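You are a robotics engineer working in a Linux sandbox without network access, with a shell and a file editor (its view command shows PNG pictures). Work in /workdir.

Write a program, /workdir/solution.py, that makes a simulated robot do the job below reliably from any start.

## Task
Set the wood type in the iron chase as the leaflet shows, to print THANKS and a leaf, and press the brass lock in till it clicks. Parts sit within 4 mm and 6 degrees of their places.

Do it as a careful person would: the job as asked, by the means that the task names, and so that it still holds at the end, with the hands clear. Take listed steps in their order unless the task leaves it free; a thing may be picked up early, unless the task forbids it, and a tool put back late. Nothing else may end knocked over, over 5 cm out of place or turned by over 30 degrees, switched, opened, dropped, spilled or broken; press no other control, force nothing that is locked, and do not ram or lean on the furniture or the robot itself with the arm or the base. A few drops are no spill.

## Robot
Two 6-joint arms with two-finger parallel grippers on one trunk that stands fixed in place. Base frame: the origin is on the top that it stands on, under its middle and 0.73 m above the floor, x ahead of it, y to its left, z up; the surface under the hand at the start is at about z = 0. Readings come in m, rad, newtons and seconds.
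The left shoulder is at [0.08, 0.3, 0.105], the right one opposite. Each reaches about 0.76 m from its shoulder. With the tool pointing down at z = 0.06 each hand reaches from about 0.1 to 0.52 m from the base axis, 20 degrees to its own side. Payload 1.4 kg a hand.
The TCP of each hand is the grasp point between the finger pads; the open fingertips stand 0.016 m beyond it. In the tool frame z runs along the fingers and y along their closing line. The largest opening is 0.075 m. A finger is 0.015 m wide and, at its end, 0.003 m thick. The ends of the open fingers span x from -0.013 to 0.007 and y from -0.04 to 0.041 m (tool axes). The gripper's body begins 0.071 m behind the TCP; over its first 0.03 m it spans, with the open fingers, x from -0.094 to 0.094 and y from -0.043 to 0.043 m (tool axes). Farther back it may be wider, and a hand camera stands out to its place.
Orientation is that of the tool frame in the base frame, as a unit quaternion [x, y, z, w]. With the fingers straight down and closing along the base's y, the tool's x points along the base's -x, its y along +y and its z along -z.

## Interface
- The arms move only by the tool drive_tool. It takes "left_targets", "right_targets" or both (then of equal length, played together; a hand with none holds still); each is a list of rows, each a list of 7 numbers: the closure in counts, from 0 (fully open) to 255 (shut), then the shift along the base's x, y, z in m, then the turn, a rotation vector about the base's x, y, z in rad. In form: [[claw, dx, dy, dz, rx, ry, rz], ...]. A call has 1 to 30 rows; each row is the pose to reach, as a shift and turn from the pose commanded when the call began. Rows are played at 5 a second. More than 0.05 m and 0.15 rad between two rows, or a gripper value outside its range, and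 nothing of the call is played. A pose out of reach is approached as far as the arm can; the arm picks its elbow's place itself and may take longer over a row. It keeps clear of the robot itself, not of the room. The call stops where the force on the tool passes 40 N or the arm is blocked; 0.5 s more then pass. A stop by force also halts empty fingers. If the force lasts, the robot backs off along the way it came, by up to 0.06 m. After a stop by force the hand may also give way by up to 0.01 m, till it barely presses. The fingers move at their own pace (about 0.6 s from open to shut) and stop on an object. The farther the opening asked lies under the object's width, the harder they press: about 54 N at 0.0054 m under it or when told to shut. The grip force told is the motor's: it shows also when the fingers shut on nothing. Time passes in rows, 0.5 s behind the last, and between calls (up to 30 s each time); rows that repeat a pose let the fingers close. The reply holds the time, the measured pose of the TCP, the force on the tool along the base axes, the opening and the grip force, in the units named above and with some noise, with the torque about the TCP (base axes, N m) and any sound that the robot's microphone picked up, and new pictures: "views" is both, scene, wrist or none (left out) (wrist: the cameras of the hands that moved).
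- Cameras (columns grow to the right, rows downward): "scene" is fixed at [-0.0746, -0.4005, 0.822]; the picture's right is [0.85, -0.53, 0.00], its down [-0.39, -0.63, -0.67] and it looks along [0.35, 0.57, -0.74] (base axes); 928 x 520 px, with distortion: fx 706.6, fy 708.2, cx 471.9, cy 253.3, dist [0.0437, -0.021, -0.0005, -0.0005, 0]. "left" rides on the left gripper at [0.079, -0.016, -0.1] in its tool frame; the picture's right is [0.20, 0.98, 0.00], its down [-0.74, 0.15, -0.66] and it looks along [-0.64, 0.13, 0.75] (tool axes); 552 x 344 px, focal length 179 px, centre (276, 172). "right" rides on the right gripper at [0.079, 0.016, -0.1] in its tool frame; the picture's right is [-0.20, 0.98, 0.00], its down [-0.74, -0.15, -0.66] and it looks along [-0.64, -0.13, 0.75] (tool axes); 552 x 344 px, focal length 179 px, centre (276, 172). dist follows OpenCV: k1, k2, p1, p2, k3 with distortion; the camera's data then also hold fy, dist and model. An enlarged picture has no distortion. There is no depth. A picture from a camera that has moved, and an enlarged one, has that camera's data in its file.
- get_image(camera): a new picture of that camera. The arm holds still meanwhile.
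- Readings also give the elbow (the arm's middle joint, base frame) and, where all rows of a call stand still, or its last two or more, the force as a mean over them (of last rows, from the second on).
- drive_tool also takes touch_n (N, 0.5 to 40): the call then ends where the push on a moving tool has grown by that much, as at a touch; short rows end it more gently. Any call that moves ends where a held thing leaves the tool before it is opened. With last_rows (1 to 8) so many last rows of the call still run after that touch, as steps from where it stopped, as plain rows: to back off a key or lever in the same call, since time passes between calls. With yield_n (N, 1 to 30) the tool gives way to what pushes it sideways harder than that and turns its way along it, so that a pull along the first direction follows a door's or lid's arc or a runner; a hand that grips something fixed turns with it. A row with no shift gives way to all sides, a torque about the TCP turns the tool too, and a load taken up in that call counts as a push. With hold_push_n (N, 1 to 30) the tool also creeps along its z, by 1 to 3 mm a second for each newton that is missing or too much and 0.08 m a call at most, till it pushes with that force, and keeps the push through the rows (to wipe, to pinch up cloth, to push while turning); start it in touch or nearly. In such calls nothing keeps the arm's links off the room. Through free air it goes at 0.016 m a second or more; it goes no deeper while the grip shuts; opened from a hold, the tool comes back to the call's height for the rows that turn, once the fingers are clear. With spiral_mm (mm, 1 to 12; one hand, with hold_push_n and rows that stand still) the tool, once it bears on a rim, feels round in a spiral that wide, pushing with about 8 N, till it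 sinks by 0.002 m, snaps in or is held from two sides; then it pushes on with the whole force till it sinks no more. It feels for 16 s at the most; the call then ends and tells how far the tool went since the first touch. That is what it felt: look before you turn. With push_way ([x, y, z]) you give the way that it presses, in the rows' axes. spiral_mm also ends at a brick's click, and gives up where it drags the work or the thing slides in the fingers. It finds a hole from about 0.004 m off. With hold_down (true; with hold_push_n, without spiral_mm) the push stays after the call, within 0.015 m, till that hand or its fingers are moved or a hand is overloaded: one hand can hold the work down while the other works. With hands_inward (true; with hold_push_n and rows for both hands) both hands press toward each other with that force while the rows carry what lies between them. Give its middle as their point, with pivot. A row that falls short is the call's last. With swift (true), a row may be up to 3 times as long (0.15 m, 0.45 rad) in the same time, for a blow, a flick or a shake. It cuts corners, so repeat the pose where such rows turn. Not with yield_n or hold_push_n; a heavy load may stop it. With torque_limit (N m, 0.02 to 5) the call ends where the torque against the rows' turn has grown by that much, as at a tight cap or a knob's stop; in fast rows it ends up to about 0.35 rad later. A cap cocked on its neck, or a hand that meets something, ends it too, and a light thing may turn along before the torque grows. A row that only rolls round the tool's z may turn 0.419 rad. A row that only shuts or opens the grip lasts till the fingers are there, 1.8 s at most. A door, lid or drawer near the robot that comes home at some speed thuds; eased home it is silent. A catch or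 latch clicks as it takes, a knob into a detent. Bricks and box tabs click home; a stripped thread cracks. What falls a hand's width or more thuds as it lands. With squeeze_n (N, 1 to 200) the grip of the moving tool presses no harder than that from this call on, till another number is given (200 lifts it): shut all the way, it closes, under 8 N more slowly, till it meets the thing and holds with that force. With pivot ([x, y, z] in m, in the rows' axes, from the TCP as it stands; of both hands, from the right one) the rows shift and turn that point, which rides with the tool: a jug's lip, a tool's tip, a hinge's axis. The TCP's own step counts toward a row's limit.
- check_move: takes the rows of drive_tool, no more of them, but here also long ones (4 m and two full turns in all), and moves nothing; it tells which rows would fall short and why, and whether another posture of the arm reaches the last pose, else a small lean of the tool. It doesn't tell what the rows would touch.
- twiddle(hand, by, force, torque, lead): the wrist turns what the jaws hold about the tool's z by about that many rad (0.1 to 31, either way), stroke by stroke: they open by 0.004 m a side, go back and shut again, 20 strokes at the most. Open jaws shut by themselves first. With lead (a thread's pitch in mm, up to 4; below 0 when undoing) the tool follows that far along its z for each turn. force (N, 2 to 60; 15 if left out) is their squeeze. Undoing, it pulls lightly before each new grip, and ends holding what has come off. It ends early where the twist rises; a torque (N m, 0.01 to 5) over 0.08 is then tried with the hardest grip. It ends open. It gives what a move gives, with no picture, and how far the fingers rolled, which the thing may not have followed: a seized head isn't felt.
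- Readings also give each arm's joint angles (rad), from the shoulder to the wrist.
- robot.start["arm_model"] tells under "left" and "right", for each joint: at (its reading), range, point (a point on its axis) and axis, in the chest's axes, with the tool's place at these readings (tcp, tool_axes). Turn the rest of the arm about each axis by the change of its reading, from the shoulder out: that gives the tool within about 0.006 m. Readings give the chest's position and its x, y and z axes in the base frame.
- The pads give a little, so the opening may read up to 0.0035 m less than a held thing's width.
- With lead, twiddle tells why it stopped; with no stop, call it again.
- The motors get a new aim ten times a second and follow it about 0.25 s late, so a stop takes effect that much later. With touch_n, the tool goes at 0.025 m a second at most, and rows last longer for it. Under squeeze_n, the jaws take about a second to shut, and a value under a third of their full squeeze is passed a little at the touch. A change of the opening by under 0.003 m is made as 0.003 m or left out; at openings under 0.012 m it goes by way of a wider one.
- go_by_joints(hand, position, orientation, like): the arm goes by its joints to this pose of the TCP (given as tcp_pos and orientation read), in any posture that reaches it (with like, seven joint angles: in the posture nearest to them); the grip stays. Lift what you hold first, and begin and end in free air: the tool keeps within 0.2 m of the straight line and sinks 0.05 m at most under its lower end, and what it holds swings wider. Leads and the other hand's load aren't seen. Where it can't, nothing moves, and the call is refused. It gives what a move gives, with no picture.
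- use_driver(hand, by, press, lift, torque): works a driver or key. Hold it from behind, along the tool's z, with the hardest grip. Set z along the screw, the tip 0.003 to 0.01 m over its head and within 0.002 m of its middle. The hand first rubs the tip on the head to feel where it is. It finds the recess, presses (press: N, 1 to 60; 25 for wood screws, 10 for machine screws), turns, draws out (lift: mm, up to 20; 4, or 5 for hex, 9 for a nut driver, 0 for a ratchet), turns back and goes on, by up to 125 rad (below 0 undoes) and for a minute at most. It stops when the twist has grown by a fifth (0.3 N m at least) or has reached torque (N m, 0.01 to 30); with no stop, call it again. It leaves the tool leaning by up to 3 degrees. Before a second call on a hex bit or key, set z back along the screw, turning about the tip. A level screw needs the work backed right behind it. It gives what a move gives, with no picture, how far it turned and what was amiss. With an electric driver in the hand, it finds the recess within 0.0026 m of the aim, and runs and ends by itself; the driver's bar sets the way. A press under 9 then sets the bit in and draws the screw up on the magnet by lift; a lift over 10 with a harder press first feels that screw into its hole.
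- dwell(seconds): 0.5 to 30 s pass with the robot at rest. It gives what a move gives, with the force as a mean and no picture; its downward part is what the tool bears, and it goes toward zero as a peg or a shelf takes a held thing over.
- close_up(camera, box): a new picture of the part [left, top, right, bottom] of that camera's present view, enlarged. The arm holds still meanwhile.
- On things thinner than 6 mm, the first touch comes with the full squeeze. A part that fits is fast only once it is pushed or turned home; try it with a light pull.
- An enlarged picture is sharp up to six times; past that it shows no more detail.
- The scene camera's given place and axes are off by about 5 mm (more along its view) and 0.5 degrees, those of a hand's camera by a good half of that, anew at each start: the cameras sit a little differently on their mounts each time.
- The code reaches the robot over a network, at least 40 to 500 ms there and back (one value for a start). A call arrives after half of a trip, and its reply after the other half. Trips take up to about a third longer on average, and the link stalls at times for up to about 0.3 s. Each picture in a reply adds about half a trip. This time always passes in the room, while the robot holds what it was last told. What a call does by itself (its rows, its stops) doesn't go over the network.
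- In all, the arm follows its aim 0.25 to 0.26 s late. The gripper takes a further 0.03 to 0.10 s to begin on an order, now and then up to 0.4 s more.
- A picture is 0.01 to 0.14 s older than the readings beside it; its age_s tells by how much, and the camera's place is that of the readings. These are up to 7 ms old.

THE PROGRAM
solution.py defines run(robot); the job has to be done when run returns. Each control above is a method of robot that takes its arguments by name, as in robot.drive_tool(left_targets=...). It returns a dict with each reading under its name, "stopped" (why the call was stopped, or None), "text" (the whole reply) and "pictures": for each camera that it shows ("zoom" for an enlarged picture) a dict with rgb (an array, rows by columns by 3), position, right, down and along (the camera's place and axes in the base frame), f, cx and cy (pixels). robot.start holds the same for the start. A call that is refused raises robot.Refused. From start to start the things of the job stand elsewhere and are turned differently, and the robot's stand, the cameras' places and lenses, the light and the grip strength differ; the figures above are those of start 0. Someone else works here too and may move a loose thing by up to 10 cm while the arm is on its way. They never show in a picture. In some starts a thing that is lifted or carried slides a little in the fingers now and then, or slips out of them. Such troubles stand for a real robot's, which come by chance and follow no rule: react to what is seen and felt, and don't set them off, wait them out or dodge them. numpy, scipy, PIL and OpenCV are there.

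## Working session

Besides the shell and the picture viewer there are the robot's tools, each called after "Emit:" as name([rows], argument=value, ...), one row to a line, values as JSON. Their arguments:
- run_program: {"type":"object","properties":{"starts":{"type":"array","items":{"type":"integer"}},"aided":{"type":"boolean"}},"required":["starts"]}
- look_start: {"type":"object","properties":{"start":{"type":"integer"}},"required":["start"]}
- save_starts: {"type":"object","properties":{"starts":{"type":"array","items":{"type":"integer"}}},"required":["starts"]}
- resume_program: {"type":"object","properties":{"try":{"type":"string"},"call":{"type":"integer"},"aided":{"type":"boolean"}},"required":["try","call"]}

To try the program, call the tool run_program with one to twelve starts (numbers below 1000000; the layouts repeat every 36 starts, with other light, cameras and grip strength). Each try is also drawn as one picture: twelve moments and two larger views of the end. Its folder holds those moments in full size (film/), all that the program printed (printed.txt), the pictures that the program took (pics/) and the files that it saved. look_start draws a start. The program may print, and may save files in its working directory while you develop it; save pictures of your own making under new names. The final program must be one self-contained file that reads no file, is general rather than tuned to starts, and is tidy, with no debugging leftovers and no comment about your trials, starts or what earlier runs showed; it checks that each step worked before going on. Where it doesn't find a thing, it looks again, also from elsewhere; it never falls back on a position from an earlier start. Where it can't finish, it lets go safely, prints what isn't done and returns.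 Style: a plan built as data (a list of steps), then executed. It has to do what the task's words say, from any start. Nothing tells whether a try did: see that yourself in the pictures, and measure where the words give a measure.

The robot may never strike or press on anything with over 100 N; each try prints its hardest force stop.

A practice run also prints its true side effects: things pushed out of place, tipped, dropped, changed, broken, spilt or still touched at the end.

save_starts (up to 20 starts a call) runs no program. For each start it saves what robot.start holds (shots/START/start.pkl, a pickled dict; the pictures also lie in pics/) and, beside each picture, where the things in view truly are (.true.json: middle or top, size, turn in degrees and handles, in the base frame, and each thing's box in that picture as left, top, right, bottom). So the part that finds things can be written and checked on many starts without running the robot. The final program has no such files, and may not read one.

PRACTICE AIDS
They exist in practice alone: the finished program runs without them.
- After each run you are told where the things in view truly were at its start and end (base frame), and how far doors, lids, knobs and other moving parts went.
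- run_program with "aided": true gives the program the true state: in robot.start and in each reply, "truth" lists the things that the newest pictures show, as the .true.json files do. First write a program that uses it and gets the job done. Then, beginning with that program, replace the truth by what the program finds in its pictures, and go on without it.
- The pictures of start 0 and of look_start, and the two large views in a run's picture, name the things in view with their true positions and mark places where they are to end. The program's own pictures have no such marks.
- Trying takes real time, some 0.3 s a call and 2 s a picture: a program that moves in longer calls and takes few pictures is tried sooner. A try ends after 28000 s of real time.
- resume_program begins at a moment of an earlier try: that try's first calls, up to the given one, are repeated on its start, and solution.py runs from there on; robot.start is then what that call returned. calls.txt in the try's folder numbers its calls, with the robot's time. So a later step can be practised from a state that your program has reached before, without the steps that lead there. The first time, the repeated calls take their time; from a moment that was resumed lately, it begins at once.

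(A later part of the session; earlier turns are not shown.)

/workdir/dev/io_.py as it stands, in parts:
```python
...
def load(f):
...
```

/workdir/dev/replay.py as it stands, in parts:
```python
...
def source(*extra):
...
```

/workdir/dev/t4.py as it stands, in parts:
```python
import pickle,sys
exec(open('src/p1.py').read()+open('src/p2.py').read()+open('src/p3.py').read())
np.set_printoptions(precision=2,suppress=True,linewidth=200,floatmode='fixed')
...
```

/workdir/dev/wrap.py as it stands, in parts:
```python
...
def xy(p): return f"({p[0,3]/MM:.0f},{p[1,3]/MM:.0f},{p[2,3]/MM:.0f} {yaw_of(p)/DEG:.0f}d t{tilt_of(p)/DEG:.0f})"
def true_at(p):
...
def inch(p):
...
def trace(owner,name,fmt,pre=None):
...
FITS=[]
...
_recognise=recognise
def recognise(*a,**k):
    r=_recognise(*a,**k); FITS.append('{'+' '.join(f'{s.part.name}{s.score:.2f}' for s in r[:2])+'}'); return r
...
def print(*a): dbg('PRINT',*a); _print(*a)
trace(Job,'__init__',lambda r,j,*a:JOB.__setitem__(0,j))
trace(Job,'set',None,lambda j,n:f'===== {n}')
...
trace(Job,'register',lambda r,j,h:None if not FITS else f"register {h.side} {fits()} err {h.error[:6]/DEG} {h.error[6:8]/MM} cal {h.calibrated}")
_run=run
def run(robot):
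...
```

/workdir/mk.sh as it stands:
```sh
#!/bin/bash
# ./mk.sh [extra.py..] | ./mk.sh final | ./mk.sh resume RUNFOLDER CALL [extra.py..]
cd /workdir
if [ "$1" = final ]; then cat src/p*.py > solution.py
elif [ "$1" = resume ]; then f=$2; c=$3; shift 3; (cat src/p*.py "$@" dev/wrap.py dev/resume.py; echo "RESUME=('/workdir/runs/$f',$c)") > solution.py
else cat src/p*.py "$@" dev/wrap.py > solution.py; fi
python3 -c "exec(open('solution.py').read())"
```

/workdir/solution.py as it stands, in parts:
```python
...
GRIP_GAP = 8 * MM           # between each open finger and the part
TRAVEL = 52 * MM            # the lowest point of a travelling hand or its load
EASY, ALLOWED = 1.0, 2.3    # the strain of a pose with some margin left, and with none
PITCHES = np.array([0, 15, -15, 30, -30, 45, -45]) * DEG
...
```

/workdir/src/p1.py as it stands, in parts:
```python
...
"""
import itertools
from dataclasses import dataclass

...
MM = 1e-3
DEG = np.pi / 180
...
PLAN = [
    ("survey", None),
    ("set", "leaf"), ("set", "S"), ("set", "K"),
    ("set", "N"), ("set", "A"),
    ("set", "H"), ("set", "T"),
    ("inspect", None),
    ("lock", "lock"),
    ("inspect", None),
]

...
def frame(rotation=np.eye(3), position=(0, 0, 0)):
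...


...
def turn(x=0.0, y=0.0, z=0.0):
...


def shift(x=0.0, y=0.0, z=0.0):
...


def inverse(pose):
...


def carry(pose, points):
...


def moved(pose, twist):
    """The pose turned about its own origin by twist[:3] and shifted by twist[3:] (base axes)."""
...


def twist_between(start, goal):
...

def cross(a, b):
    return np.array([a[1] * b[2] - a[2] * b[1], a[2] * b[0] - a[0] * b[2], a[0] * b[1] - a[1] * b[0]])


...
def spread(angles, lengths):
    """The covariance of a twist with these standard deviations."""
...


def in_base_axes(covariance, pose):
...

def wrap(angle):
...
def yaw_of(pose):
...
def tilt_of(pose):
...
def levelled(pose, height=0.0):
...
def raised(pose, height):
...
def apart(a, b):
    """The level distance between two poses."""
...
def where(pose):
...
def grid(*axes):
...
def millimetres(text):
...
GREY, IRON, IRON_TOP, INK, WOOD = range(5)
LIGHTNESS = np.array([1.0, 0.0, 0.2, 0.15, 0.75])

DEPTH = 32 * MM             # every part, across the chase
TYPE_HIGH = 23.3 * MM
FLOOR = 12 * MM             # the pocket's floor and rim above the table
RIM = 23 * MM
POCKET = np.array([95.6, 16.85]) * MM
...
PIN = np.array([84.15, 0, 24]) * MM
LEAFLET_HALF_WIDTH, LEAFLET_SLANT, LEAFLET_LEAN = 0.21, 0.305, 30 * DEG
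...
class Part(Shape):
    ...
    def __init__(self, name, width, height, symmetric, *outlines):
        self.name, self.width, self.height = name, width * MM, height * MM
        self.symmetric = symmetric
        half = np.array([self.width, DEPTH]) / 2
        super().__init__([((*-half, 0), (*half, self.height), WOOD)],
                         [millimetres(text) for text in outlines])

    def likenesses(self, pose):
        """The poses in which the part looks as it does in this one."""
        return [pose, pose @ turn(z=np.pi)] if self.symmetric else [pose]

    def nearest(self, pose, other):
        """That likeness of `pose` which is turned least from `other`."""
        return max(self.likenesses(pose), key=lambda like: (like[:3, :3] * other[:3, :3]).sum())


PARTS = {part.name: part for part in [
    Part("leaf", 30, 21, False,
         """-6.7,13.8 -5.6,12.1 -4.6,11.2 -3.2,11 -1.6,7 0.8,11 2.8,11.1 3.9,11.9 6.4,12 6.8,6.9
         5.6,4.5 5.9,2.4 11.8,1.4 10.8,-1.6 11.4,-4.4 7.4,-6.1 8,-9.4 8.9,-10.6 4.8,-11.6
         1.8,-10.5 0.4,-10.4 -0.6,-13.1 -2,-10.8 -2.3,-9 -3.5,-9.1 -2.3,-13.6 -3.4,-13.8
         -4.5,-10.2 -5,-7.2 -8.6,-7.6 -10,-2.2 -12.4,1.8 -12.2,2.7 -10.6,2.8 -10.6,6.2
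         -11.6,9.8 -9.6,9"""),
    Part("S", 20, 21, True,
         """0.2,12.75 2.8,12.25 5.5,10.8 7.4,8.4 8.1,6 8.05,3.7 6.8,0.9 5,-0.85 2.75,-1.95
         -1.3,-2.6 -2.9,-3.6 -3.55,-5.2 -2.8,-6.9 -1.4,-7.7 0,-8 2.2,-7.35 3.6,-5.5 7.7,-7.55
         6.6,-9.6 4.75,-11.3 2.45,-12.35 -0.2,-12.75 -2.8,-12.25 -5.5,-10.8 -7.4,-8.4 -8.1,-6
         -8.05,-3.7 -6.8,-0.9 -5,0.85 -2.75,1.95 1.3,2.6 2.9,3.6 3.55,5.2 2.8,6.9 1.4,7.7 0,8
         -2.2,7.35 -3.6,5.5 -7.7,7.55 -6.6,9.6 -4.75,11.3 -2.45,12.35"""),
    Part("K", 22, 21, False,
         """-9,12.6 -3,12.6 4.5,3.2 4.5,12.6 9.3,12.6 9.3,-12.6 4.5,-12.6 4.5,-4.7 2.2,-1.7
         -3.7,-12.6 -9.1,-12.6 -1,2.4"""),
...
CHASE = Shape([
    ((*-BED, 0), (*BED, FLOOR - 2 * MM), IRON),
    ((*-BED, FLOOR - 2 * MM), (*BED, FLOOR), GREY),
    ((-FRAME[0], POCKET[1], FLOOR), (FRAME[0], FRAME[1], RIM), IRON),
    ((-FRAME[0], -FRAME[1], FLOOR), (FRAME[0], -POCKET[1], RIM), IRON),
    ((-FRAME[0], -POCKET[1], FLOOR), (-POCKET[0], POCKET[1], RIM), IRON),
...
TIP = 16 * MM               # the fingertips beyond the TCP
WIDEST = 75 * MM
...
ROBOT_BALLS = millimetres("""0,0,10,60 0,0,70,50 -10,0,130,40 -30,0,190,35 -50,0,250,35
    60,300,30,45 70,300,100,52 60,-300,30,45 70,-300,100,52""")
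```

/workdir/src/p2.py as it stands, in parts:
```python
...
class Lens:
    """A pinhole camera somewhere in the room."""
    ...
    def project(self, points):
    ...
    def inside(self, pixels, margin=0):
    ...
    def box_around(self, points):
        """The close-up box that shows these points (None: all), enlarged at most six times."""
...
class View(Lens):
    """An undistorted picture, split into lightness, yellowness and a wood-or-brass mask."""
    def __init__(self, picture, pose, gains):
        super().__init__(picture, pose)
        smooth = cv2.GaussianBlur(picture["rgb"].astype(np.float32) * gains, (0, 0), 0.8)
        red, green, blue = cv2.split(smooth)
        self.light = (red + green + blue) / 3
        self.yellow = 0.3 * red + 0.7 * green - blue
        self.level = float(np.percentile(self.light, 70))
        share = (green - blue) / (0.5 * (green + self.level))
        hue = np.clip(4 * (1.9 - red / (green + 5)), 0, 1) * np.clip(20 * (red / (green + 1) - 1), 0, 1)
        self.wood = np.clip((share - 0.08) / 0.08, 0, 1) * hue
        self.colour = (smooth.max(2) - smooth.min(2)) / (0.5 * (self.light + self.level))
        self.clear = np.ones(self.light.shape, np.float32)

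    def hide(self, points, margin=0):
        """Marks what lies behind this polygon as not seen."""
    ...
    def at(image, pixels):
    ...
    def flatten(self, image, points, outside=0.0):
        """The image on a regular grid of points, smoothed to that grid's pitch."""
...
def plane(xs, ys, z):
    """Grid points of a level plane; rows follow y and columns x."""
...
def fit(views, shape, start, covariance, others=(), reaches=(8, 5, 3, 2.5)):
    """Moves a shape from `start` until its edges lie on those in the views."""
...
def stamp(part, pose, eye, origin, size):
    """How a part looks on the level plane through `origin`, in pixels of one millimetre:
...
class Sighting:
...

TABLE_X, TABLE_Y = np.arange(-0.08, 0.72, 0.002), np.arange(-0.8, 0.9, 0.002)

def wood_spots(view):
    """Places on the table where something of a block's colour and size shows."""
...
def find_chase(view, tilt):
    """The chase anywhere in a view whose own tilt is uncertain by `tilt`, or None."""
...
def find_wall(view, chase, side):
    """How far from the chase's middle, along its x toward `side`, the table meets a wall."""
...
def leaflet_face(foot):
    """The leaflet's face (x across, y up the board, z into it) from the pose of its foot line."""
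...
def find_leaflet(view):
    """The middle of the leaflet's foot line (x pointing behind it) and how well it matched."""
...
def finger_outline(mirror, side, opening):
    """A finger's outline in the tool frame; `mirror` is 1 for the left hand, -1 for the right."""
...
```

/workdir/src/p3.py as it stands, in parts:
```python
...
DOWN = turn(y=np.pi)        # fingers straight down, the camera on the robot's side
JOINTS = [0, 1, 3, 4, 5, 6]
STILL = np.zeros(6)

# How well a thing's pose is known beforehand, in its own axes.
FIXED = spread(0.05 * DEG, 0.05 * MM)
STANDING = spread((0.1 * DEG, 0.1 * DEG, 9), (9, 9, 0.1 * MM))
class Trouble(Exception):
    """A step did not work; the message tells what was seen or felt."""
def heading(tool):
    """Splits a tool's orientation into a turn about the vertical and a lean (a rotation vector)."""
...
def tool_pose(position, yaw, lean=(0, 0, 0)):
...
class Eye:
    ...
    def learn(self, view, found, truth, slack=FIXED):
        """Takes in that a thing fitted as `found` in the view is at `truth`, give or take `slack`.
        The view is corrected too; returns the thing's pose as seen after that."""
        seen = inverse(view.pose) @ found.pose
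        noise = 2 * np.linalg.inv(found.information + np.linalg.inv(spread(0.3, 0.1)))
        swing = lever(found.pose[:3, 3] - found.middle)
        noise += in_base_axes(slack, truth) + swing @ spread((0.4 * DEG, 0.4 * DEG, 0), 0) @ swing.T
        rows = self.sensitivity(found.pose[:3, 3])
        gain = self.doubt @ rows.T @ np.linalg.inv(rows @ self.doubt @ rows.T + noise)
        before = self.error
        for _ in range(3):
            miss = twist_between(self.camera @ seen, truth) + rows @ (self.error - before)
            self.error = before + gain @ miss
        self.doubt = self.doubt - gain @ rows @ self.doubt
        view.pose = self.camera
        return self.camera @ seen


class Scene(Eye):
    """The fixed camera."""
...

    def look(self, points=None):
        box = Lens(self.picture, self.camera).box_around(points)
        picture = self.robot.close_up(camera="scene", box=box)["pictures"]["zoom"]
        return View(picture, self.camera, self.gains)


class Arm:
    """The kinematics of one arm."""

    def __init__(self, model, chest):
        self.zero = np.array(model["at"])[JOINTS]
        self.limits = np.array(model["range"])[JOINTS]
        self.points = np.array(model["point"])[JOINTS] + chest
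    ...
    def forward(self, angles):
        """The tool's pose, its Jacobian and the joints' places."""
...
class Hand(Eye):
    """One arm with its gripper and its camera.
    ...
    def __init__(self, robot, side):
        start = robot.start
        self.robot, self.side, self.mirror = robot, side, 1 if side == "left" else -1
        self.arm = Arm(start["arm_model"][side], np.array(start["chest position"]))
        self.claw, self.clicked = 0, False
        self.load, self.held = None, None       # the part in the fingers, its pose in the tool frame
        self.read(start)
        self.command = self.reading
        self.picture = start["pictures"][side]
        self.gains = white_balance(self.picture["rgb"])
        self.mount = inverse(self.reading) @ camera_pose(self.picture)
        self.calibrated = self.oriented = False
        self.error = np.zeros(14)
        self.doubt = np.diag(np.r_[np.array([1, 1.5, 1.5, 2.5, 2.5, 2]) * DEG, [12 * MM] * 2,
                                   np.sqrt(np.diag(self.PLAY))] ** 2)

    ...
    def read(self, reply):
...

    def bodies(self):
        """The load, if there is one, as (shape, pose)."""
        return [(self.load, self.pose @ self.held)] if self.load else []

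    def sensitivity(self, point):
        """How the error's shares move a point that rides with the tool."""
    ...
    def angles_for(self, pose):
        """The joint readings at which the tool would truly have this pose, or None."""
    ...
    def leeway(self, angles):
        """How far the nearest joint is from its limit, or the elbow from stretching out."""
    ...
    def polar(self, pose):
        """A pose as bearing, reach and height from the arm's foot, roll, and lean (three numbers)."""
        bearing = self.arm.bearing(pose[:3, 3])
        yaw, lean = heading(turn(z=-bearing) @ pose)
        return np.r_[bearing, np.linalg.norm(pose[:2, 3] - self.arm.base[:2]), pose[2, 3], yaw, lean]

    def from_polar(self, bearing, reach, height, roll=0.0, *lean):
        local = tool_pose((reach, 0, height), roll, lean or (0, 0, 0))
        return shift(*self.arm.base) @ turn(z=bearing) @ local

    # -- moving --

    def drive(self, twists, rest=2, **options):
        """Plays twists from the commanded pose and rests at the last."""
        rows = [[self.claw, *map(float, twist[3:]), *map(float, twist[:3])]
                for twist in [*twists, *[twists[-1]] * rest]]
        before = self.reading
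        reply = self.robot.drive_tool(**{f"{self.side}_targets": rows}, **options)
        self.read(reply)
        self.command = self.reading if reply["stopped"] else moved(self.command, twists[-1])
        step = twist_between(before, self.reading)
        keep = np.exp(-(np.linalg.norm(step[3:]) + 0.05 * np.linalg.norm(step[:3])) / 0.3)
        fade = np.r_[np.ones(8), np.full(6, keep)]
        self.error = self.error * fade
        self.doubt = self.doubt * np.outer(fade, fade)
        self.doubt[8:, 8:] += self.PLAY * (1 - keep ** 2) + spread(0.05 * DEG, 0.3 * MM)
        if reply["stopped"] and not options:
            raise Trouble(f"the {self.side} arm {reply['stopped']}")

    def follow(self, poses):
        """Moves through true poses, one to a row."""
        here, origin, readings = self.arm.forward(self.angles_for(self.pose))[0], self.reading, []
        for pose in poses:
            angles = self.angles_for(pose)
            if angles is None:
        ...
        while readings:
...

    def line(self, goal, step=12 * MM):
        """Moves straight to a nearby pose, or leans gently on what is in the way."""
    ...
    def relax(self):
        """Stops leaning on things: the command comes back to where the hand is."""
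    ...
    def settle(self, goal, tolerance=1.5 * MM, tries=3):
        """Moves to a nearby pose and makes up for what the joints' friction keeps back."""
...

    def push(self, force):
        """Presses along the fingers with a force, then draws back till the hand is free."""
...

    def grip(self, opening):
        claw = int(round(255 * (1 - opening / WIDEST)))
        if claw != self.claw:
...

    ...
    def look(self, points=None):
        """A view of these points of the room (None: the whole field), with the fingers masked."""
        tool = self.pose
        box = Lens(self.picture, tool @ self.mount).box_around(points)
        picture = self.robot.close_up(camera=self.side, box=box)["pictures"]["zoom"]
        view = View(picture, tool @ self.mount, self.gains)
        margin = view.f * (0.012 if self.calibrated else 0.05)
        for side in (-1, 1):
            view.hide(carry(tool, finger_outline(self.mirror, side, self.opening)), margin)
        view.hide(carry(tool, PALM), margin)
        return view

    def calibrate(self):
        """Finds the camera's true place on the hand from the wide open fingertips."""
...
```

```bash
cd /workdir; mkdir -p bak; cp -r src bak/src_014; python3 - <<'E'
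def sub(path,*pairs):
    p=open(path).read()
    for a,b in zip(pairs[::2],pairs[1::2]):
        assert p.count(a)==1,(path,a,p.count(a))
        p=p.replace(a,b)
    open(path,'w').write(p)
sub('src/p1.py',
'''    ("inspect", None),
    ("lock", "lock"),
    ("inspect", None),
''','''    ("proofread", None),
    ("set", "lock"),
    ("press", "lock"),
    ("inspect", None),
''',
'''def cross(a, b):
    return np.array([a[1] * b[2] - a[2] * b[1], a[2] * b[0] - a[0] * b[2], a[0] * b[1] - a[1] * b[0]])
''','''def angle_between(a, b):
    return np.linalg.norm(twist_between(a, b)[:3])


def cross(a, b):
    return np.array([a[1] * b[2] - a[2] * b[1], a[2] * b[0] - a[0] * b[2],
                     a[0] * b[1] - a[1] * b[0]])
''',
'''        self.symmetric = symmetric
        half = np.array([self.width, DEPTH]) / 2
        super().__init__([((*-half, 0), (*half, self.height), WOOD)],
                         [millimetres(text) for text in outlines])
''','''        self.symmetric = symmetric
        self.tints = WOOD_TINTS if outlines else BRASS_TINTS
        self.size = np.array([self.width, DEPTH, TYPE_HIGH if outlines else self.height])
        self.middle = self.size * [0, 0, 0.5]
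        # For each face, the frame in which the part stands on it.  Its proper foot comes first.
        faces = [turn(*DEG * np.array(angles)) for angles in
                 ((0, 0), (90, 0), (-90, 0), (0, 90), (0, -90), (180, 0))]
        self.feet = [shift(*self.middle) @ face @ shift(z=-np.abs(face[:3, 2]) @ self.size / 2)
                     for face in faces]
        half = self.size[:2] / 2
        super().__init__([((*-half, 0), (*half, self.height), WOOD)],
                         [millimetres(text) for text in outlines])

    def foot(self, pose):
        """The frame of the face that is lowest at this pose."""
        return max(self.feet, key=lambda foot: (pose @ foot)[2, 2])

    def lies_flat(self, pose):
        """Whether a part seen at this pose lies on the bare table."""
        stand = pose @ self.foot(pose)
        return tilt_of(stand) < 8 * DEG and stand[2, 3] < 8 * MM

    def laid_flat(self, pose):
        foot = self.foot(pose)
        return levelled(pose @ foot) @ inverse(foot)

    def lowest(self, pose):
        return carry(pose, self.corners)[:, 2].min()
''',
'''LIGHTNESS = np.array([1.0, 0.0, 0.2, 0.15, 0.75])
''','''LIGHTNESS = np.array([1.0, 0.0, 0.2, 0.15, 0.75])
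WOOD_TINTS, BRASS_TINTS = (0.85, 1.54), (1.54, 2.4)     # (green - blue) / (red - green)
''',
'''        return max(self.likenesses(pose), key=lambda like: (like[:3, :3] * other[:3, :3]).sum())
''','''        return min(self.likenesses(pose), key=lambda like: angle_between(like, other))
''')
sub('src/p2.py',
'''        smooth = cv2.GaussianBlur(picture["rgb"].astype(np.float32) * gains, (0, 0), 0.8)
        red, green, blue = cv2.split(smooth)
''','''        self.smooth = cv2.GaussianBlur(picture["rgb"].astype(np.float32) * gains, (0, 0), 0.8)
        self.glare = picture["rgb"][..., 0] > 240
        red, green, blue = cv2.split(self.smooth)
''',
'''        hue = np.clip(4 * (1.9 - red / (green + 5)), 0, 1) * np.clip(20 * (red / (green + 1) - 1), 0, 1)
        self.wood = np.clip((share - 0.08) / 0.08, 0, 1) * hue
        self.colour = (smooth.max(2) - smooth.min(2)) / (0.5 * (self.light + self.level))
        self.clear = np.ones(self.light.shape, np.float32)
''','''        hue = (np.clip(4 * (1.9 - red / (green + 5)), 0, 1)
               * np.clip(20 * (red / (green + 1) - 1), 0, 1))
        self.wood = np.clip((share - 0.08) / 0.08, 0, 1) * np.maximum(hue, self.glare)
        self.colour = np.ptp(self.smooth, axis=2) / (0.5 * (self.light + self.level))
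        self.clear = np.ones(self.light.shape, np.float32)

    def silhouette(self, points):
        mask = np.zeros(self.light.shape, np.uint8)
        pixels = np.int32(np.clip(self.project(points), -3e4, 3e4))
        return cv2.fillConvexPoly(mask, cv2.convexHull(pixels), 1) > 0

    def tint(self, points):
        """The hue of what is wood or brass within these points' outline (0: there is none)."""
        chosen = self.silhouette(points) & (self.wood * self.clear > 0.9) & ~self.glare
        red, green, blue = self.smooth[chosen].T
        return np.median((green - blue) / (red - green + 1)) if len(red) > 12 else 0.0

    def hide_bodies(self, bodies, margin):
        for shape, pose in bodies:
            corners = shape.corners + margin * np.sign(shape.corners - shape.corners.mean(0))
            if (carry(inverse(self.pose) @ pose, corners)[:, 2] > 0.01).all():
                self.clear[self.silhouette(carry(pose, corners))] = 0
''')
p=open('src/p2.py').read()
a=p.index('def recognise('); b=p.index('TABLE_X, TABLE_Y')
p=p[:a]+'''def match(view, spot, part, poses, reach):
    """Shifts each pose by up to `reach` mm to where the part would look most like the view
    around a spot; returns sightings in the order of the poses."""
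    size, origin = 56, np.array([spot[0], spot[1], spot[2] + 10 * MM])
    steps = (np.arange(size + 2 * reach) - size // 2 - reach) * MM
    points = plane(origin[0] + steps, origin[1] + steps, origin[2])
    patch = view.flatten((2 * view.wood - 1) * view.clear, points)
    stride = 1 + (len(poses) * reach > 9000)
    windows = np.lib.stride_tricks.sliding_window_view(patch, (size, size))[::stride, ::stride]
    stamps = np.array([stamp(part, pose, view.eye, origin, size).ravel() for pose in poses])
    scores = windows.reshape(-1, size ** 2) @ stamps.T / np.abs(stamps).sum(1)
    places = np.array(divmod(scores.argmax(0), len(windows))).T[:, ::-1] * stride - reach
    return [Sighting(part, shift(*place * MM) @ pose, float(score))
            for place, pose, score in zip(places, poses, scores.max(0))]


def best_first(sightings):
    return sorted(filter(None, sightings), key=lambda sighting: -sighting.score)


def recognise(view, spot, parts, reach):
    """For each of the parts its best match standing upright near a spot, best first."""
    sightings = []
    for part in parts:
        poses = [shift(*spot[:2]) @ turn(z=yaw)
                 for yaw in np.arange(0, 180 if part.symmetric else 360, 6) * DEG]
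        sightings += best_first(match(view, (*spot[:2], 12 * MM), part, poses, reach))[:1]
    return best_first(sightings)


def recognise_fallen(view, spot, part, reach):
    """The best few matches of a part lying any way up with its middle near a spot."""
    leans = [np.eye(4)] + [turn(lean * np.cos(way), lean * np.sin(way))
                           for lean, ways in ((18 * DEG, 6), (36 * DEG, 10))
                           for way in np.arange(ways) * 2 * np.pi / ways]
    poses = [shift(*spot) @ turn(z=yaw) @ lean @ frame(foot[:3, :3].T) @ shift(*-part.middle)
             for yaw in np.arange(0, 360, 15) * DEG for lean in leans for foot in part.feet]
    chosen = []
    for seen in best_first(match(view, spot, part, poses, reach))[:300]:
        if all(angle_between(part.nearest(seen.pose, old.pose), old.pose) > 22 * DEG
               for old in chosen):
            chosen.append(seen)
        if len(chosen) == 10:
            break
    return chosen


'''+p[b:]
open('src/p2.py','w').write(p)
sub('src/p3.py',
'''# How well a thing's pose is known beforehand, in its own axes.
''','''# How well a thing's pose is known beforehand.
''',
'''        noise += in_base_axes(slack, truth) + swing @''','''        noise += slack + swing @''',
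'''    def look(self, points=None):
        box = Lens(self.picture, self.camera)''','''    def bodies(self):
        return []

    def look(self, points=None):
        box = Lens(self.picture, self.camera)''',
'''        self.load, self.held = None, None       # the part in the fingers, its pose in the tool frame
''','''        self.load = self.held = None        # the part in the fingers, its pose in the tool frame
        self.grasp = None
''',
'''        reply = self.robot.drive_tool(**{f"{self.side}_targets": rows}, **options)
''','''        try:
            reply = self.robot.drive_tool(**{f"{self.side}_targets": rows}, **options)
        except self.robot.Refused as refusal:
            raise Trouble(f"a move of the {self.side} arm was refused: {refusal}") from None
''',
'''        here, origin, readings = self.arm.forward(self.angles_for(self.pose))[0], self.reading, []
''','''        angles, origin, readings = self.angles_for(self.pose), self.reading, []
        here = self.arm.forward(self.angles if angles is None else angles)[0]
''',
'''        tool = self.pose
        box = Lens(self.picture, tool @ self.mount).box_around(points)
        picture = self.robot.close_up(camera=self.side, box=box)["pictures"]["zoom"]
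        view = View(picture, tool @ self.mount, self.gains)
        margin = view.f * (0.012 if self.calibrated else 0.05)
        for side in (-1, 1):
            view.hide(carry(tool, finger_outline(self.mirror, side, self.opening)), margin)
''','''        box = Lens(self.picture, self.camera).box_around(points)
        picture = self.robot.close_up(camera=self.side, box=box)["pictures"]["zoom"]
        return self.masked(picture, self.opening)

    def masked(self, picture, opening):
        tool = self.pose
        view = View(picture, tool @ self.mount, self.gains)
        margin = view.f * (0.012 if self.calibrated else 0.05)
        for side in (-1, 1):
            view.hide(carry(tool, finger_outline(self.mirror, side, opening)), margin)
''',
'''    def grip(self, opening):
''','''    def holds(self):
        return self.load is not None and self.opening > self.grasp.span - 6 * MM

    def grip(self, opening):
''')
E
cat > src/p4.py <<'E'


# ---------------------------------------------------------------------------------------------
# The room, and planning in it
# ---------------------------------------------------------------------------------------------

TRAVEL = 52 * MM            # the lowest point of a travelling hand or its load
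LOOK_HIGH = 0.11            # the TCP of a hand that looks about
EASY, ALLOWED = 1.0, 2.3    # the strain of a pose with some margin left, and with none
PITCHES = np.array([0, 15, -15, 30, -30, 45, -45]) * DEG
GRIP_GAP = 8 * MM           # between each open finger and the part
# Ways to grip: that gap, the fingertips below the part's top and off its middle, and the cost.
GRIPS = [(GRIP_GAP, 12.3 * MM, 0, 0), (4 * MM, 12.3 * MM, 0, 1.5), (GRIP_GAP, 9.5 * MM, 0, 1.5),
         (4 * MM, 9.5 * MM, 0, 3), (4 * MM, 12.3 * MM, 5 * MM, 3), (4 * MM, 12.3 * MM, -5 * MM, 3)]


def box_gap(balls, shape, pose):
    local = carry(inverse(pose), balls[:, :3])
    outside = np.maximum(np.maximum(shape.low - local, local - shape.high), 0)
    return (np.linalg.norm(outside, axis=1) - balls[:, 3]).min()


def ball_gap(balls, others):
    distances = np.linalg.norm(balls[:, None, :3] - others[:, :3], axis=-1)
    return (distances - balls[:, 3:] - others[:, 3]).min()


def leaflet_gap(balls, foot):
    x, y, z = carry(inverse(foot), balls[:, :3]).T
    face = z * np.sin(LEAFLET_LEAN) - x * np.cos(LEAFLET_LEAN)
    front = np.max([face, -x, x - 0.2, z - LEAFLET_SLANT * np.cos(LEAFLET_LEAN)], axis=0)
    side = np.abs(y) - LEAFLET_HALF_WIDTH
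    gap = np.where((front > 0) & (side > 0), np.hypot(front, side), np.maximum(front, side))
    return (gap - balls[:, 3]).min() - 9 * MM


def penalty(value, least, enough):
    """0 from `enough` up, 1 at `least`, and steeply more below that."""
    return (max(0.0, enough - value) / (enough - least)) ** 3


def lean_of(tool):
    return np.arccos(np.clip(-tool[2, 2], -1, 1))


def cheapest(options):
    return min(options, key=lambda option: option[0])


class Grasp:
    """A way for a hand to hold a part that stands on one of its faces."""

    def __init__(self, hand, part, foot, quarter, pitch=0.0, grip=GRIPS[0]):
        self.hand, self.part, self.key = hand, part, (hand.side, part.name, quarter)
        self.gap, depth, aside, self.cost = grip
        size = np.abs(foot[:3, :3].T) @ part.size
        self.span = size[1 - quarter % 2]
        self.opening = self.span + 2 * self.gap
        pinch = shift(aside, 0, size[2] - depth + 5 * MM + 5 * MM * abs(np.sin(pitch)))
        # The tool's pose in the part's frame.
        self.tool = (foot @ turn(z=quarter * np.pi / 2) @ pinch @ DOWN @ turn(y=pitch)
                     @ shift(z=5 * MM - TIP))

    def parting(self):
        """The most upright face that the part can be left on, and its pose as it is let go over
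        the origin: as nearly on that face as the hand can lean."""
        foot = max((foot for foot in self.part.feet if lean_of(inverse(foot) @ self.tool) < 62 * DEG),
                   key=lambda foot: foot[2, 2])
        lean = heading(inverse(foot) @ self.tool)[1]
        pose = turn(*-lean * max(0, 1 - 36 * DEG / max(np.linalg.norm(lean), 1e-9))) @ inverse(foot)
        return foot, raised(pose, -self.part.lowest(pose))


class Room:
    """What has been seen of the things on the table."""

    def __init__(self, hands):
        self.hands = hands
        self.chase = self.leaflet = None
        self.walls = {}         # by the side of the chase: a pose whose x points into the wall
        self.loose = []         # sightings of the parts that lie about
        self.seated = {}        # the poses of the parts in the chase, in their order
        self.clutter = []       # balls around other things
        self.failures = collections.Counter()       # by the key of the grasp that failed

    def bodies(self):
        """The chase and the parts, as (shape, pose)."""
        return ([(CHASE, self.chase)] * (self.chase is not None)
                + [(PARTS[name], pose) for name, pose in self.seated.items()]
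                + [(seen.part, seen.pose) for seen in self.loose])

    def around(self, pose, reach=0.08):
        """The bodies near a pose, but not the one at it."""
        return [(shape, place) for shape, place in self.bodies()
                if shape is CHASE or 12 * MM < apart(place, pose) < reach]

    def unset(self):
        return [part for name, part in PARTS.items() if name not in self.seated]

    def note(self, seen):
        self.forget(seen.pose)
        self.loose.append(seen)

    def forget(self, pose):
        self.loose = [seen for seen in self.loose if apart(seen.pose, pose) > 17 * MM]

    def find(self, part):
        return max((seen for seen in self.loose if seen.part is part),
                   key=lambda seen: seen.score, default=None)

    def slot(self, part):
        """Where a part belongs: the lock on its pin, a piece of type against the row so far."""
        before = itertools.takewhile(lambda name: name != part.name, self.seated)
        along = -POCKET[0] + sum(PARTS[name].width for name in before) + part.width / 2
        return self.chase @ shift(PIN[0] if part.name == "lock" else along, 0, FLOOR)

    def over_chase(self, point):
        return box_gap(np.r_[point[:2], 0, 0][None], CHASE, self.chase) < 14 * MM

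    def on_table(self, point):
        """Whether a part could lie there."""
        ball = np.r_[point, 0][None]
        near = self.chase is None or np.linalg.norm(point[:2] - self.chase[:2, 3]) < 0.56
        return near and point[0] > -0.04 and min(ball_gap(ball, ROBOT_BALLS),
                                                 self.fixture_gap(ball, False) + 9 * MM) > 0

    def fixture_gap(self, balls, wary=True):
        """The distance to the walls and the leaflet; while these are not known, a wary hand
        keeps within the space where the arms stood at the start."""
        gaps = [((wall[:3, 3] - balls[:, :3]) @ wall[:3, 0] - balls[:, 3]).min()
                for wall in self.walls.values()]
        if self.leaflet is not None:
            gaps.append(leaflet_gap(balls, self.leaflet))
        elif wary:
            gaps.append(0.43 - (balls[:, 0] + balls[:, 3] - np.maximum(0, balls[:, 2] - 0.05) / 2).max())
        if self.chase is None and wary:
            gaps.append(0.46 - (np.abs(balls[:, 1]) + balls[:, 3]).max())
        return min(gaps, default=1.0)

    # -- poses --

    def strain(self, hand, pose, opening, bodies=()):
        """How badly a pose of a hand strains its joints' limits and its distance from things."""
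        angles = hand.angles_for(pose) if abs(hand.arm.roll(pose)) < 2.3 else None
        if angles is None:
            return 1e4
        fingers, wrist, upper_arm = hand.balls(pose, opening, angles)
        balls = np.vstack([fingers, wrist])
        own = np.vstack([ROBOT_BALLS + np.r_[hand.error[6:8], 0, 0], upper_arm])
        near = min((box_gap(balls, *body) for body in bodies), default=1)
        return (penalty(hand.leeway(angles), 0.05, 0.2)
                + penalty(self.fixture_gap(balls), 8 * MM, 35 * MM)
                + penalty(ball_gap(balls, own), 5 * MM, 30 * MM)
                + penalty((wrist[:, 2] - wrist[:, 3]).min(), 10 * MM, 25 * MM)
                + penalty((fingers[:, 2] - fingers[:, 3]).min(), 0, 4 * MM)
                + penalty(near, 2 * MM, 7 * MM))

    def effort(self, hand, tool, opening, bodies=()):
        """The cost of coming down on a pose from above; infinite if the strain is too much."""
        strain = self.strain(hand, tool, opening, bodies)
        if strain < ALLOWED:
            strain = max(strain, self.strain(hand, raised(tool, TRAVEL - 10 * MM), opening))
        return strain + 8 * max(0, strain - EASY) if strain < ALLOWED else np.inf

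    def least_taking(self, grasp, pose):
        return grasp.cost + (lean_of(pose @ grasp.tool) / 0.5) ** 2 + self.failures[grasp.key]

    def taking(self, grasp, pose):
        """The effort of taking a part from a pose, or of leaving it there."""
        return (self.effort(grasp.hand, pose @ grasp.tool, grasp.opening, self.around(pose, 0.15))
                + self.least_taking(grasp, pose))

    def setting(self, grasp):
        """The least effort of setting a part in the chase with a grasp, and its pose there."""
        lean = lean_of(grasp.tool)
        if abs(grasp.tool[1, 1]) < 0.9 or lean > 16 * DEG:
            return np.inf, None
        options = []
        for slot in grasp.part.likenesses(self.slot(grasp.part)):
            tool = slot @ grasp.tool
            blind = tool[:3, 0] @ self.chase[:3, 0] > 0       # the load hides the row's end
            options.append((self.effort(grasp.hand, tool, grasp.opening) + 0.1 * blind + 4 * lean, slot))
        return cheapest(options)

    # -- plans --

    def grasps(self, part, foot, grips=GRIPS):
        """Yields (cost of what remains once the part is held, grasp, whether it can set it)."""
        plain = min(self.setting(Grasp(hand, part, part.feet[0], quarter))[0]
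                    for hand in self.hands for quarter in (0, 2))
        if plain == np.inf:
            raise Trouble(f"no hand reaches the place of the {part.name} in the chase")
        for hand, quarter, pitch in itertools.product(self.hands, range(4), PITCHES):
            grasp = Grasp(hand, part, foot, quarter, pitch)
            direct, detour = self.setting(grasp)[0] - plain, 3 + 9 * (1 - grasp.parting()[0][2, 2])
            for grip in grips:
                yield min(direct, detour), Grasp(hand, part, foot, quarter, pitch, grip), direct < detour

    def plan(self, part, pose, aside=False):
        """How to take a part, and where to leave it on the way (None: it goes into the chase)."""
        options = [(np.inf, None, False)]
        for remains, grasp, direct in sorted(self.grasps(part, part.foot(pose)),
                                             key=lambda way: way[0] + self.least_taking(way[1], pose)):
            if remains + self.least_taking(grasp, pose) < cheapest(options)[0] + 1:
                options.append((remains + self.taking(grasp, pose), grasp, direct))
        options = sorted((option for option in options if option[0] < np.inf), key=lambda o: o[0])
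        if not options:
            raise Trouble(f"no hand has room to take the {part.name} at {where(pose)}")
        if options[0][2] and not aside:
            return options[0][1], None
        grasps = [(self.taking(grasp, pose), grasp) for _, grasp, _ in options[:3]]
        return self.stopover(grasps, pose)

    def free_spots(self, pose):
        """Places with room around them to leave the part now at a pose, nearest first."""
        bodies, balls = self.around(pose, 1.0), np.array([*ROBOT_BALLS, *self.clutter])
        spots = []
        for x, y in grid(np.arange(0.15, 0.45, 0.025), np.arange(-0.25, 0.3, 0.025)):
            ball = np.array([[x, self.chase[1, 3] + y, 10 * MM, 0]])
            gaps = [box_gap(ball, *body) for body in bodies]
            if min(*gaps, self.fixture_gap(ball) - 25 * MM, ball_gap(ball, balls)) > 42 * MM:
                spot = shift(*ball[0, :2])
                spots.append((3 * apart(spot, pose) + 3 * apart(spot, self.chase), spot))
        return sorted(spots, key=lambda entry: entry[0])

    def stopover(self, grasps, pose):
        """The best of these (effort, grasp) for a part at a pose, and a pose on the table to leave
        it with that grasp, from where it can be brought on its way to the chase."""
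        best, spots = (np.inf, None, None), self.free_spots(pose)
        for effort, grasp in grasps:
            part, (foot, parting) = grasp.part, grasp.parting()
            stuck = 3 + 9 * (1 - foot[2, 2])
            onward = [(remains + self.least_taking(after, inverse(foot)), remains, after)
                      for remains, after, _ in self.grasps(part, foot, GRIPS[:1]) if remains < stuck]
            onward = sorted(onward, key=lambda way: way[0])[:6]
            least = effort + self.least_taking(grasp, parting) + min([stuck] + [w[0] for w in onward])
            for (distance, spot), yaw in itertools.product(spots, np.arange(0, 360, 30) * DEG):
                if distance + least > best[0] - 0.15:
                    break
                place = spot @ turn(z=yaw)
                cost = distance + effort + self.taking(grasp, place @ parting)
                if cost < best[0]:
                    cost += min([stuck + 6 + 20 * apart(spot, self.chase)]
                                + [remains + self.taking(after, place @ inverse(foot))
                                   for _, remains, after in onward])
                    best = cheapest([best, (cost, grasp, place @ parting)])
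        if best[1] is None:
            raise Trouble(f"there is no free place to put the {grasps[0][1].part.name} down")
        return best[1:]

    def route(self, hand, start, goal):
        """Poses from `start` to `goal`, swung about the arm's foot and drawn in as far as needed."""
        routes, ends = [], [hand.polar(start), hand.polar(goal)]
        for low, high in ((0, 1), (0.2, 0.36), (0.24, 0.3), (0.24, 0.24), (0.19, 0.19)):
            turning = [np.r_[end[0], np.clip(end[1], low, high), end[2:]] for end in ends]
            stops, poses = [ends[0], *turning, ends[1]], []
            for a, b in zip(stops, stops[1:]):
                change = np.abs(b - a)
                swing = abs(b[0] + b[3] - a[0] - a[3]) + change[0] / 2 + np.linalg.norm(change[4:])
                length = np.linalg.norm(change[:3] * [max(a[1], b[1]), 1, 1])
                count = int(np.ceil(max(swing / 0.12, length / 0.032)))
                poses += [hand.from_polar(*(a + (b - a) * (i + 1) / count)) for i in range(count)]
            poses = [hand.lifted(pose) for pose in poses]
            strains = [self.strain(hand, pose, hand.opening) for pose in [start, *poses[::-2]]]
            routes.append((max(strains), poses))
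            if max(strains) < max(strains[:2]) + 0.15:
                break
        strain, poses = cheapest(routes)
        if strain > 1.5 * ALLOWED + 2 * strains[0]:
            raise Trouble(f"the {hand.side} hand has no clear way to {where(goal)}")
        return poses

    # -- where to look from --

    def lookouts(self, cells):
        """Poses for the hands to look about from, and for each which of these points it shows."""
        ways, shown = [], []
        for hand in self.hands:
            view, tool = hand.masked(hand.picture, WIDEST), hand.pose
            for bearing, reach, roll in grid(np.arange(-90, 91, 15) * DEG, np.arange(0.15, 0.45, 0.07),
                                             np.arange(-100, 101, 50) * DEG):
                pose = hand.from_polar(bearing, reach, LOOK_HIGH, roll)
                eye = (pose @ hand.mount)[:3, 3]
                pixels = view.project(carry(tool @ inverse(pose), cells))
                ranges = np.linalg.norm(cells - eye, axis=1)
                rays, toward = (cells - eye) / ranges[:, None], ROBOT_BALLS[:, :3] - eye
                along = np.minimum(rays @ toward.T, ranges[:, None])
                gaps = np.linalg.norm(toward - along[..., None] * rays[:, None], axis=-1)
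                ways.append((hand, pose))
                shown.append(view.inside(pixels, 20) & (view.at(view.clear, pixels) > 0.5)
                             & (ranges < 0.36) & (gaps > ROBOT_BALLS[:, 3]).all(1))
        return ways, np.array(shown)

    def side_view(self, part, pose, way):
        """A hand and a pose for it to see a part from the direction `way`, or None."""
        camera = carry(pose, part.middle) * [1, 1, 0] + turn(z=way)[:3, :3] @ (0.12, 0, 0.09)
        for hand in sorted(self.hands, key=lambda hand: np.linalg.norm(hand.arm.base - camera)):
            for yaw in way + np.pi + np.array([0, 35, -35, 65, -65]) * DEG:
                tool = tool_pose(camera + turn(z=yaw)[:3, :3] @ (0.08, 0, 0), yaw)
                if self.strain(hand, tool, WIDEST) < EASY:
                    return hand, tool
        return None
E
cat > src/p5.py <<'E'


# ---------------------------------------------------------------------------------------------
# Finding things
# ---------------------------------------------------------------------------------------------

SEEN, SURE = 0.55, 0.8      # scores from which a sighting counts, and needs no second look


def cube(point, half):
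    return point + grid([-half, half], [-half, half], [-15 * MM, 15 * MM])


def locate(view, shape, guess, covariance, others=()):
    """Fits a shape near a guess: straight away if it is close, else after a search."""
    fits = [fit([view], shape, guess, 4 * covariance, others)]
    if fits[0].support < 0.85:
        start = search(view, shape, guess, covariance, others)
        fits.append(fit([view], shape, start, 4 * covariance, others))
    return max(fits, key=lambda found: found.support)


class Scout:
    """Moves the hands about, and keeps the room's record up to date with the three cameras."""

    def __init__(self, robot):
        self.scene, self.hands = Scene(robot), [Hand(robot, "left"), Hand(robot, "right")]
        self.room = Room(self.hands)
        self.busy = None            # the hand that is away from its resting place
        self.evidence = {}          # how well the leaflet and the walls have shown so far

    # -- moving about --

    def travel(self, hand, goal):
        """Takes a hand over everything to a pose, or to travelling height above it."""
        if self.busy not in (None, hand):
            self.rest(self.busy)
        self.busy, goal = hand, hand.lifted(goal)
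        hand.rise()
        hand.follow(self.room.route(hand, hand.lifted(hand.pose), goal))
        if np.linalg.norm(twist_between(hand.pose, goal)[3:]) > 6 * MM:
            hand.settle(goal, tolerance=6 * MM, tries=2)
        hand.command = hand.reading

    def rest(self, hand):
        self.travel(hand, hand.from_polar(0, 0.2, LOOK_HIGH))
        self.busy = None

    def look_about(self, centre, radius):
        """Takes the hands to one lookout after another, each time to see most of what has not
        been seen around a centre.  Yields each hand when it is there, then the scene camera."""
        room = self.room
        cells = np.array([cell for cell in grid(TABLE_X[::12], TABLE_Y[::12], [15 * MM])
                          if room.on_table(cell)])
        wanted = np.exp(-np.linalg.norm(cells[:, :2] - centre[:2], axis=1) / radius)
        ways, shown = room.lookouts(cells)
        for _ in range(16):
            gains = shown @ wanted * [1 if hand is self.busy else 0.7 for hand, _ in ways]
            best = next((i for i in np.argsort(-gains) if room.strain(*ways[i], WIDEST) < EASY), None)
            if best is None:
                return
            (hand, pose), seen = ways[best], shown[best].copy()
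            shown[best] = False
            try:
                if room.leaflet is not None:
                    self.register(hand)
                self.travel(hand, pose)
                hand.grip(WIDEST)
                hand.calibrate()
            except Trouble:
                continue
            yield hand
            yield self.scene
            wanted[seen] *= 0.05

    # -- the things that stay put --

    def survey(self, _):
        """Finds the chase, the leaflet, the walls and the parts."""
        room = self.room
        for hand in self.hands:
            hand.line(hand.from_polar(0, 0.2, LOOK_HIGH), step=30 * MM)
            hand.calibrate()
        for eye in itertools.chain([self.scene], self.look_about(np.array([0.3, 0]), 0.4)):
            self.study(eye, eye.look())
            if room.chase is not None and self.evidence.get("leaflet", 0) > 0.2:
                break
        if room.chase is None:
            raise Trouble("the chase was not seen from anywhere")
        self.register(min(self.hands, key=lambda hand: np.linalg.norm(hand.arm.base - room.chase[:3, 3])))
        self.search(room.unset(), room.chase[:3, 3])

    def study(self, eye, view):
        """Looks for the chase, the leaflet and the walls in a wide view."""
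        room = self.room
        if room.chase is None or not eye.registered:
            found = find_chase(view, (0.6 if eye is self.scene else 3) * DEG)
            if found and room.chase is None:
                room.chase = levelled(eye.learn(view, found, levelled(found.pose), STANDING))
                eye.learn(view, fit([view], CHASE, room.chase, spread(1 * DEG, 3 * MM)), room.chase)
                eye.registered = True
            elif found and apart(found.pose, room.chase) < 0.08:
                flipped = found.pose[:3, 0] @ room.chase[:3, 0] < 0
                eye.learn(view, found, room.chase @ turn(z=np.pi * flipped))
                eye.registered = True
        if not eye.registered:
            return
        if self.evidence.get("leaflet", 0) < 0.3:
            foot, score = find_leaflet(view)
            if score > self.evidence.get("leaflet", 0.14):
                room.leaflet, self.evidence["leaflet"] = foot, score
        for side in (-1, 1):
            distance, depth = find_wall(view, room.chase, side)
            wall = room.chase @ turn(z=np.pi * (side < 0)) @ shift(x=distance + 10 * MM)
            key = round(wall[1, 0])
            if wall[:3, 3] @ wall[:3, 0] > 0.43 and depth > self.evidence.get(key, 0.06):
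                room.walls[key], self.evidence[key] = wall, depth

    def register(self, hand):
        """Has a hand look at the chase from close by, to learn how its own readings err."""
        if hand.oriented:
            return
        hand.oriented, room = True, self.room
        poses = [tool_pose(room.chase[:3, 3] + turn(z=yaw)[:3, :3] @ (-back, 0, LOOK_HIGH), yaw)
                 for back in (0.05, 0.09, 0.14, 0.2, 0.27, 0.35, 0.45)
                 for yaw in (yaw_of(room.chase) + np.pi / 2, hand.arm.bearing(room.chase[:3, 3]))]
        for pose in [pose for pose in poses if room.strain(hand, pose, WIDEST) < 0.5][:3]:
            self.travel(hand, pose)
            hand.calibrate()
            hand.registered = False
            self.study(hand, hand.look())
            if hand.registered:
                view = hand.look(carry(room.chase, CHASE.corners * 1.15))
                if self.sight_chase(hand, view) and not room.seated:
                    self.find_pin(view)
                return

    def sight_chase(self, hand, view):
        """Learns where a hand is from the chase; returns whether that showed as expected."""
        chase = self.room.chase
        covariance = hand.uncertainty(chase[:3, 3]) + spread(0.1 * DEG, 0.3 * MM)
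        found = locate(view, CHASE, chase, covariance, self.room.bodies()[1:] + hand.bodies())
        good = found.support > 0.6 and found.count > 40
        if good:
            hand.learn(view, found, chase)
        return good

    def follow_chase(self, hand):
        """Sights the chase in a wide view, and notes its new place if it has been moved."""
        room, view = self.room, hand.look()
        if self.sight_chase(hand, view):
            return
        view.hide_bodies(hand.bodies(), 2 * MM)
        found = find_chase(view, 1 * DEG)
        if found is None:
            raise Trouble(f"the chase does not show at {where(room.chase)}")
        flipped = found.pose[:3, 0] @ room.chase[:3, 0] < 0
        move = levelled(found.pose) @ turn(z=np.pi * flipped) @ inverse(room.chase)
        room.chase = move @ room.chase
        room.seated = {name: move @ pose for name, pose in room.seated.items()}
        hand.learn(view, found, room.chase)

    def find_pin(self, view):
        """Turns the chase's frame round if the brass pin shows at its other end."""
        patch = plane(*[np.arange(-3, 3.1, 0.5) * MM] * 2, 0).reshape(-1, 3) + PIN
        here, there = (view.at(view.wood * view.clear, view.project(carry(pose, patch))).mean()
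                       for pose in (self.room.chase, self.room.chase @ turn(z=np.pi)))
        if there > here + 0.2:
            self.room.chase = self.room.chase @ turn(z=np.pi)

    # -- the parts --

    def confirm(self, eye, view, part, guess, tilt, depth):
        """A sighting of a part whose colour, outline and edges agree with a guess, or None.
        The guess may be off by about `tilt`, and by `depth` along the line of sight."""
        if not part.tints[0] < view.tint(carry(guess, part.corners)) < part.tints[1]:
            return None
        swing, ray = eye.uncertainty(guess[:3, 3]), (guess[:3, 3] - view.eye) / view.eye[2]
        covariance = spread((tilt, tilt, max(tilt, 4 * DEG)), (2 * MM, 2 * MM, 0.5 * MM))
        covariance[:2, :2] += swing[:2, :2]
        covariance[3:, 3:] += (swing[5, 5] + depth ** 2) * np.outer(ray, ray)
        found = locate(view, part, guess, covariance, self.room.around(guess))
        likeness = match(view, carry(found.pose, part.middle), part, [found.pose], 1)[0].score
        score = (likeness + found.support) / 2
        if found.support > 0.8 and found.count > 40 and score > SEEN:
            return Sighting(part, found.pose, score, found)
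        return None

    def identify(self, eye, view, spot, reach, fallen=None):
        """Which part lies near a spot, and how; None if none does.  All stand upright on the
        table, but the part `fallen` may lie any way up."""
        guesses = recognise(view, spot, self.room.unset(), reach)
        sightings = best_first(self.confirm(eye, view, guess.part, guess.pose, 0.3 * DEG, 0)
                               for guess in guesses[:3]
                               if guess.score > max(0.3, guesses[0].score - 0.15))
        over_chase = self.room.over_chase(spot)
        plain = sightings and sightings[0].score > 0.85 and not over_chase
        if fallen and not plain and view.tint(cube(spot, (8 + reach) * MM)):
            ray = spot - view.eye
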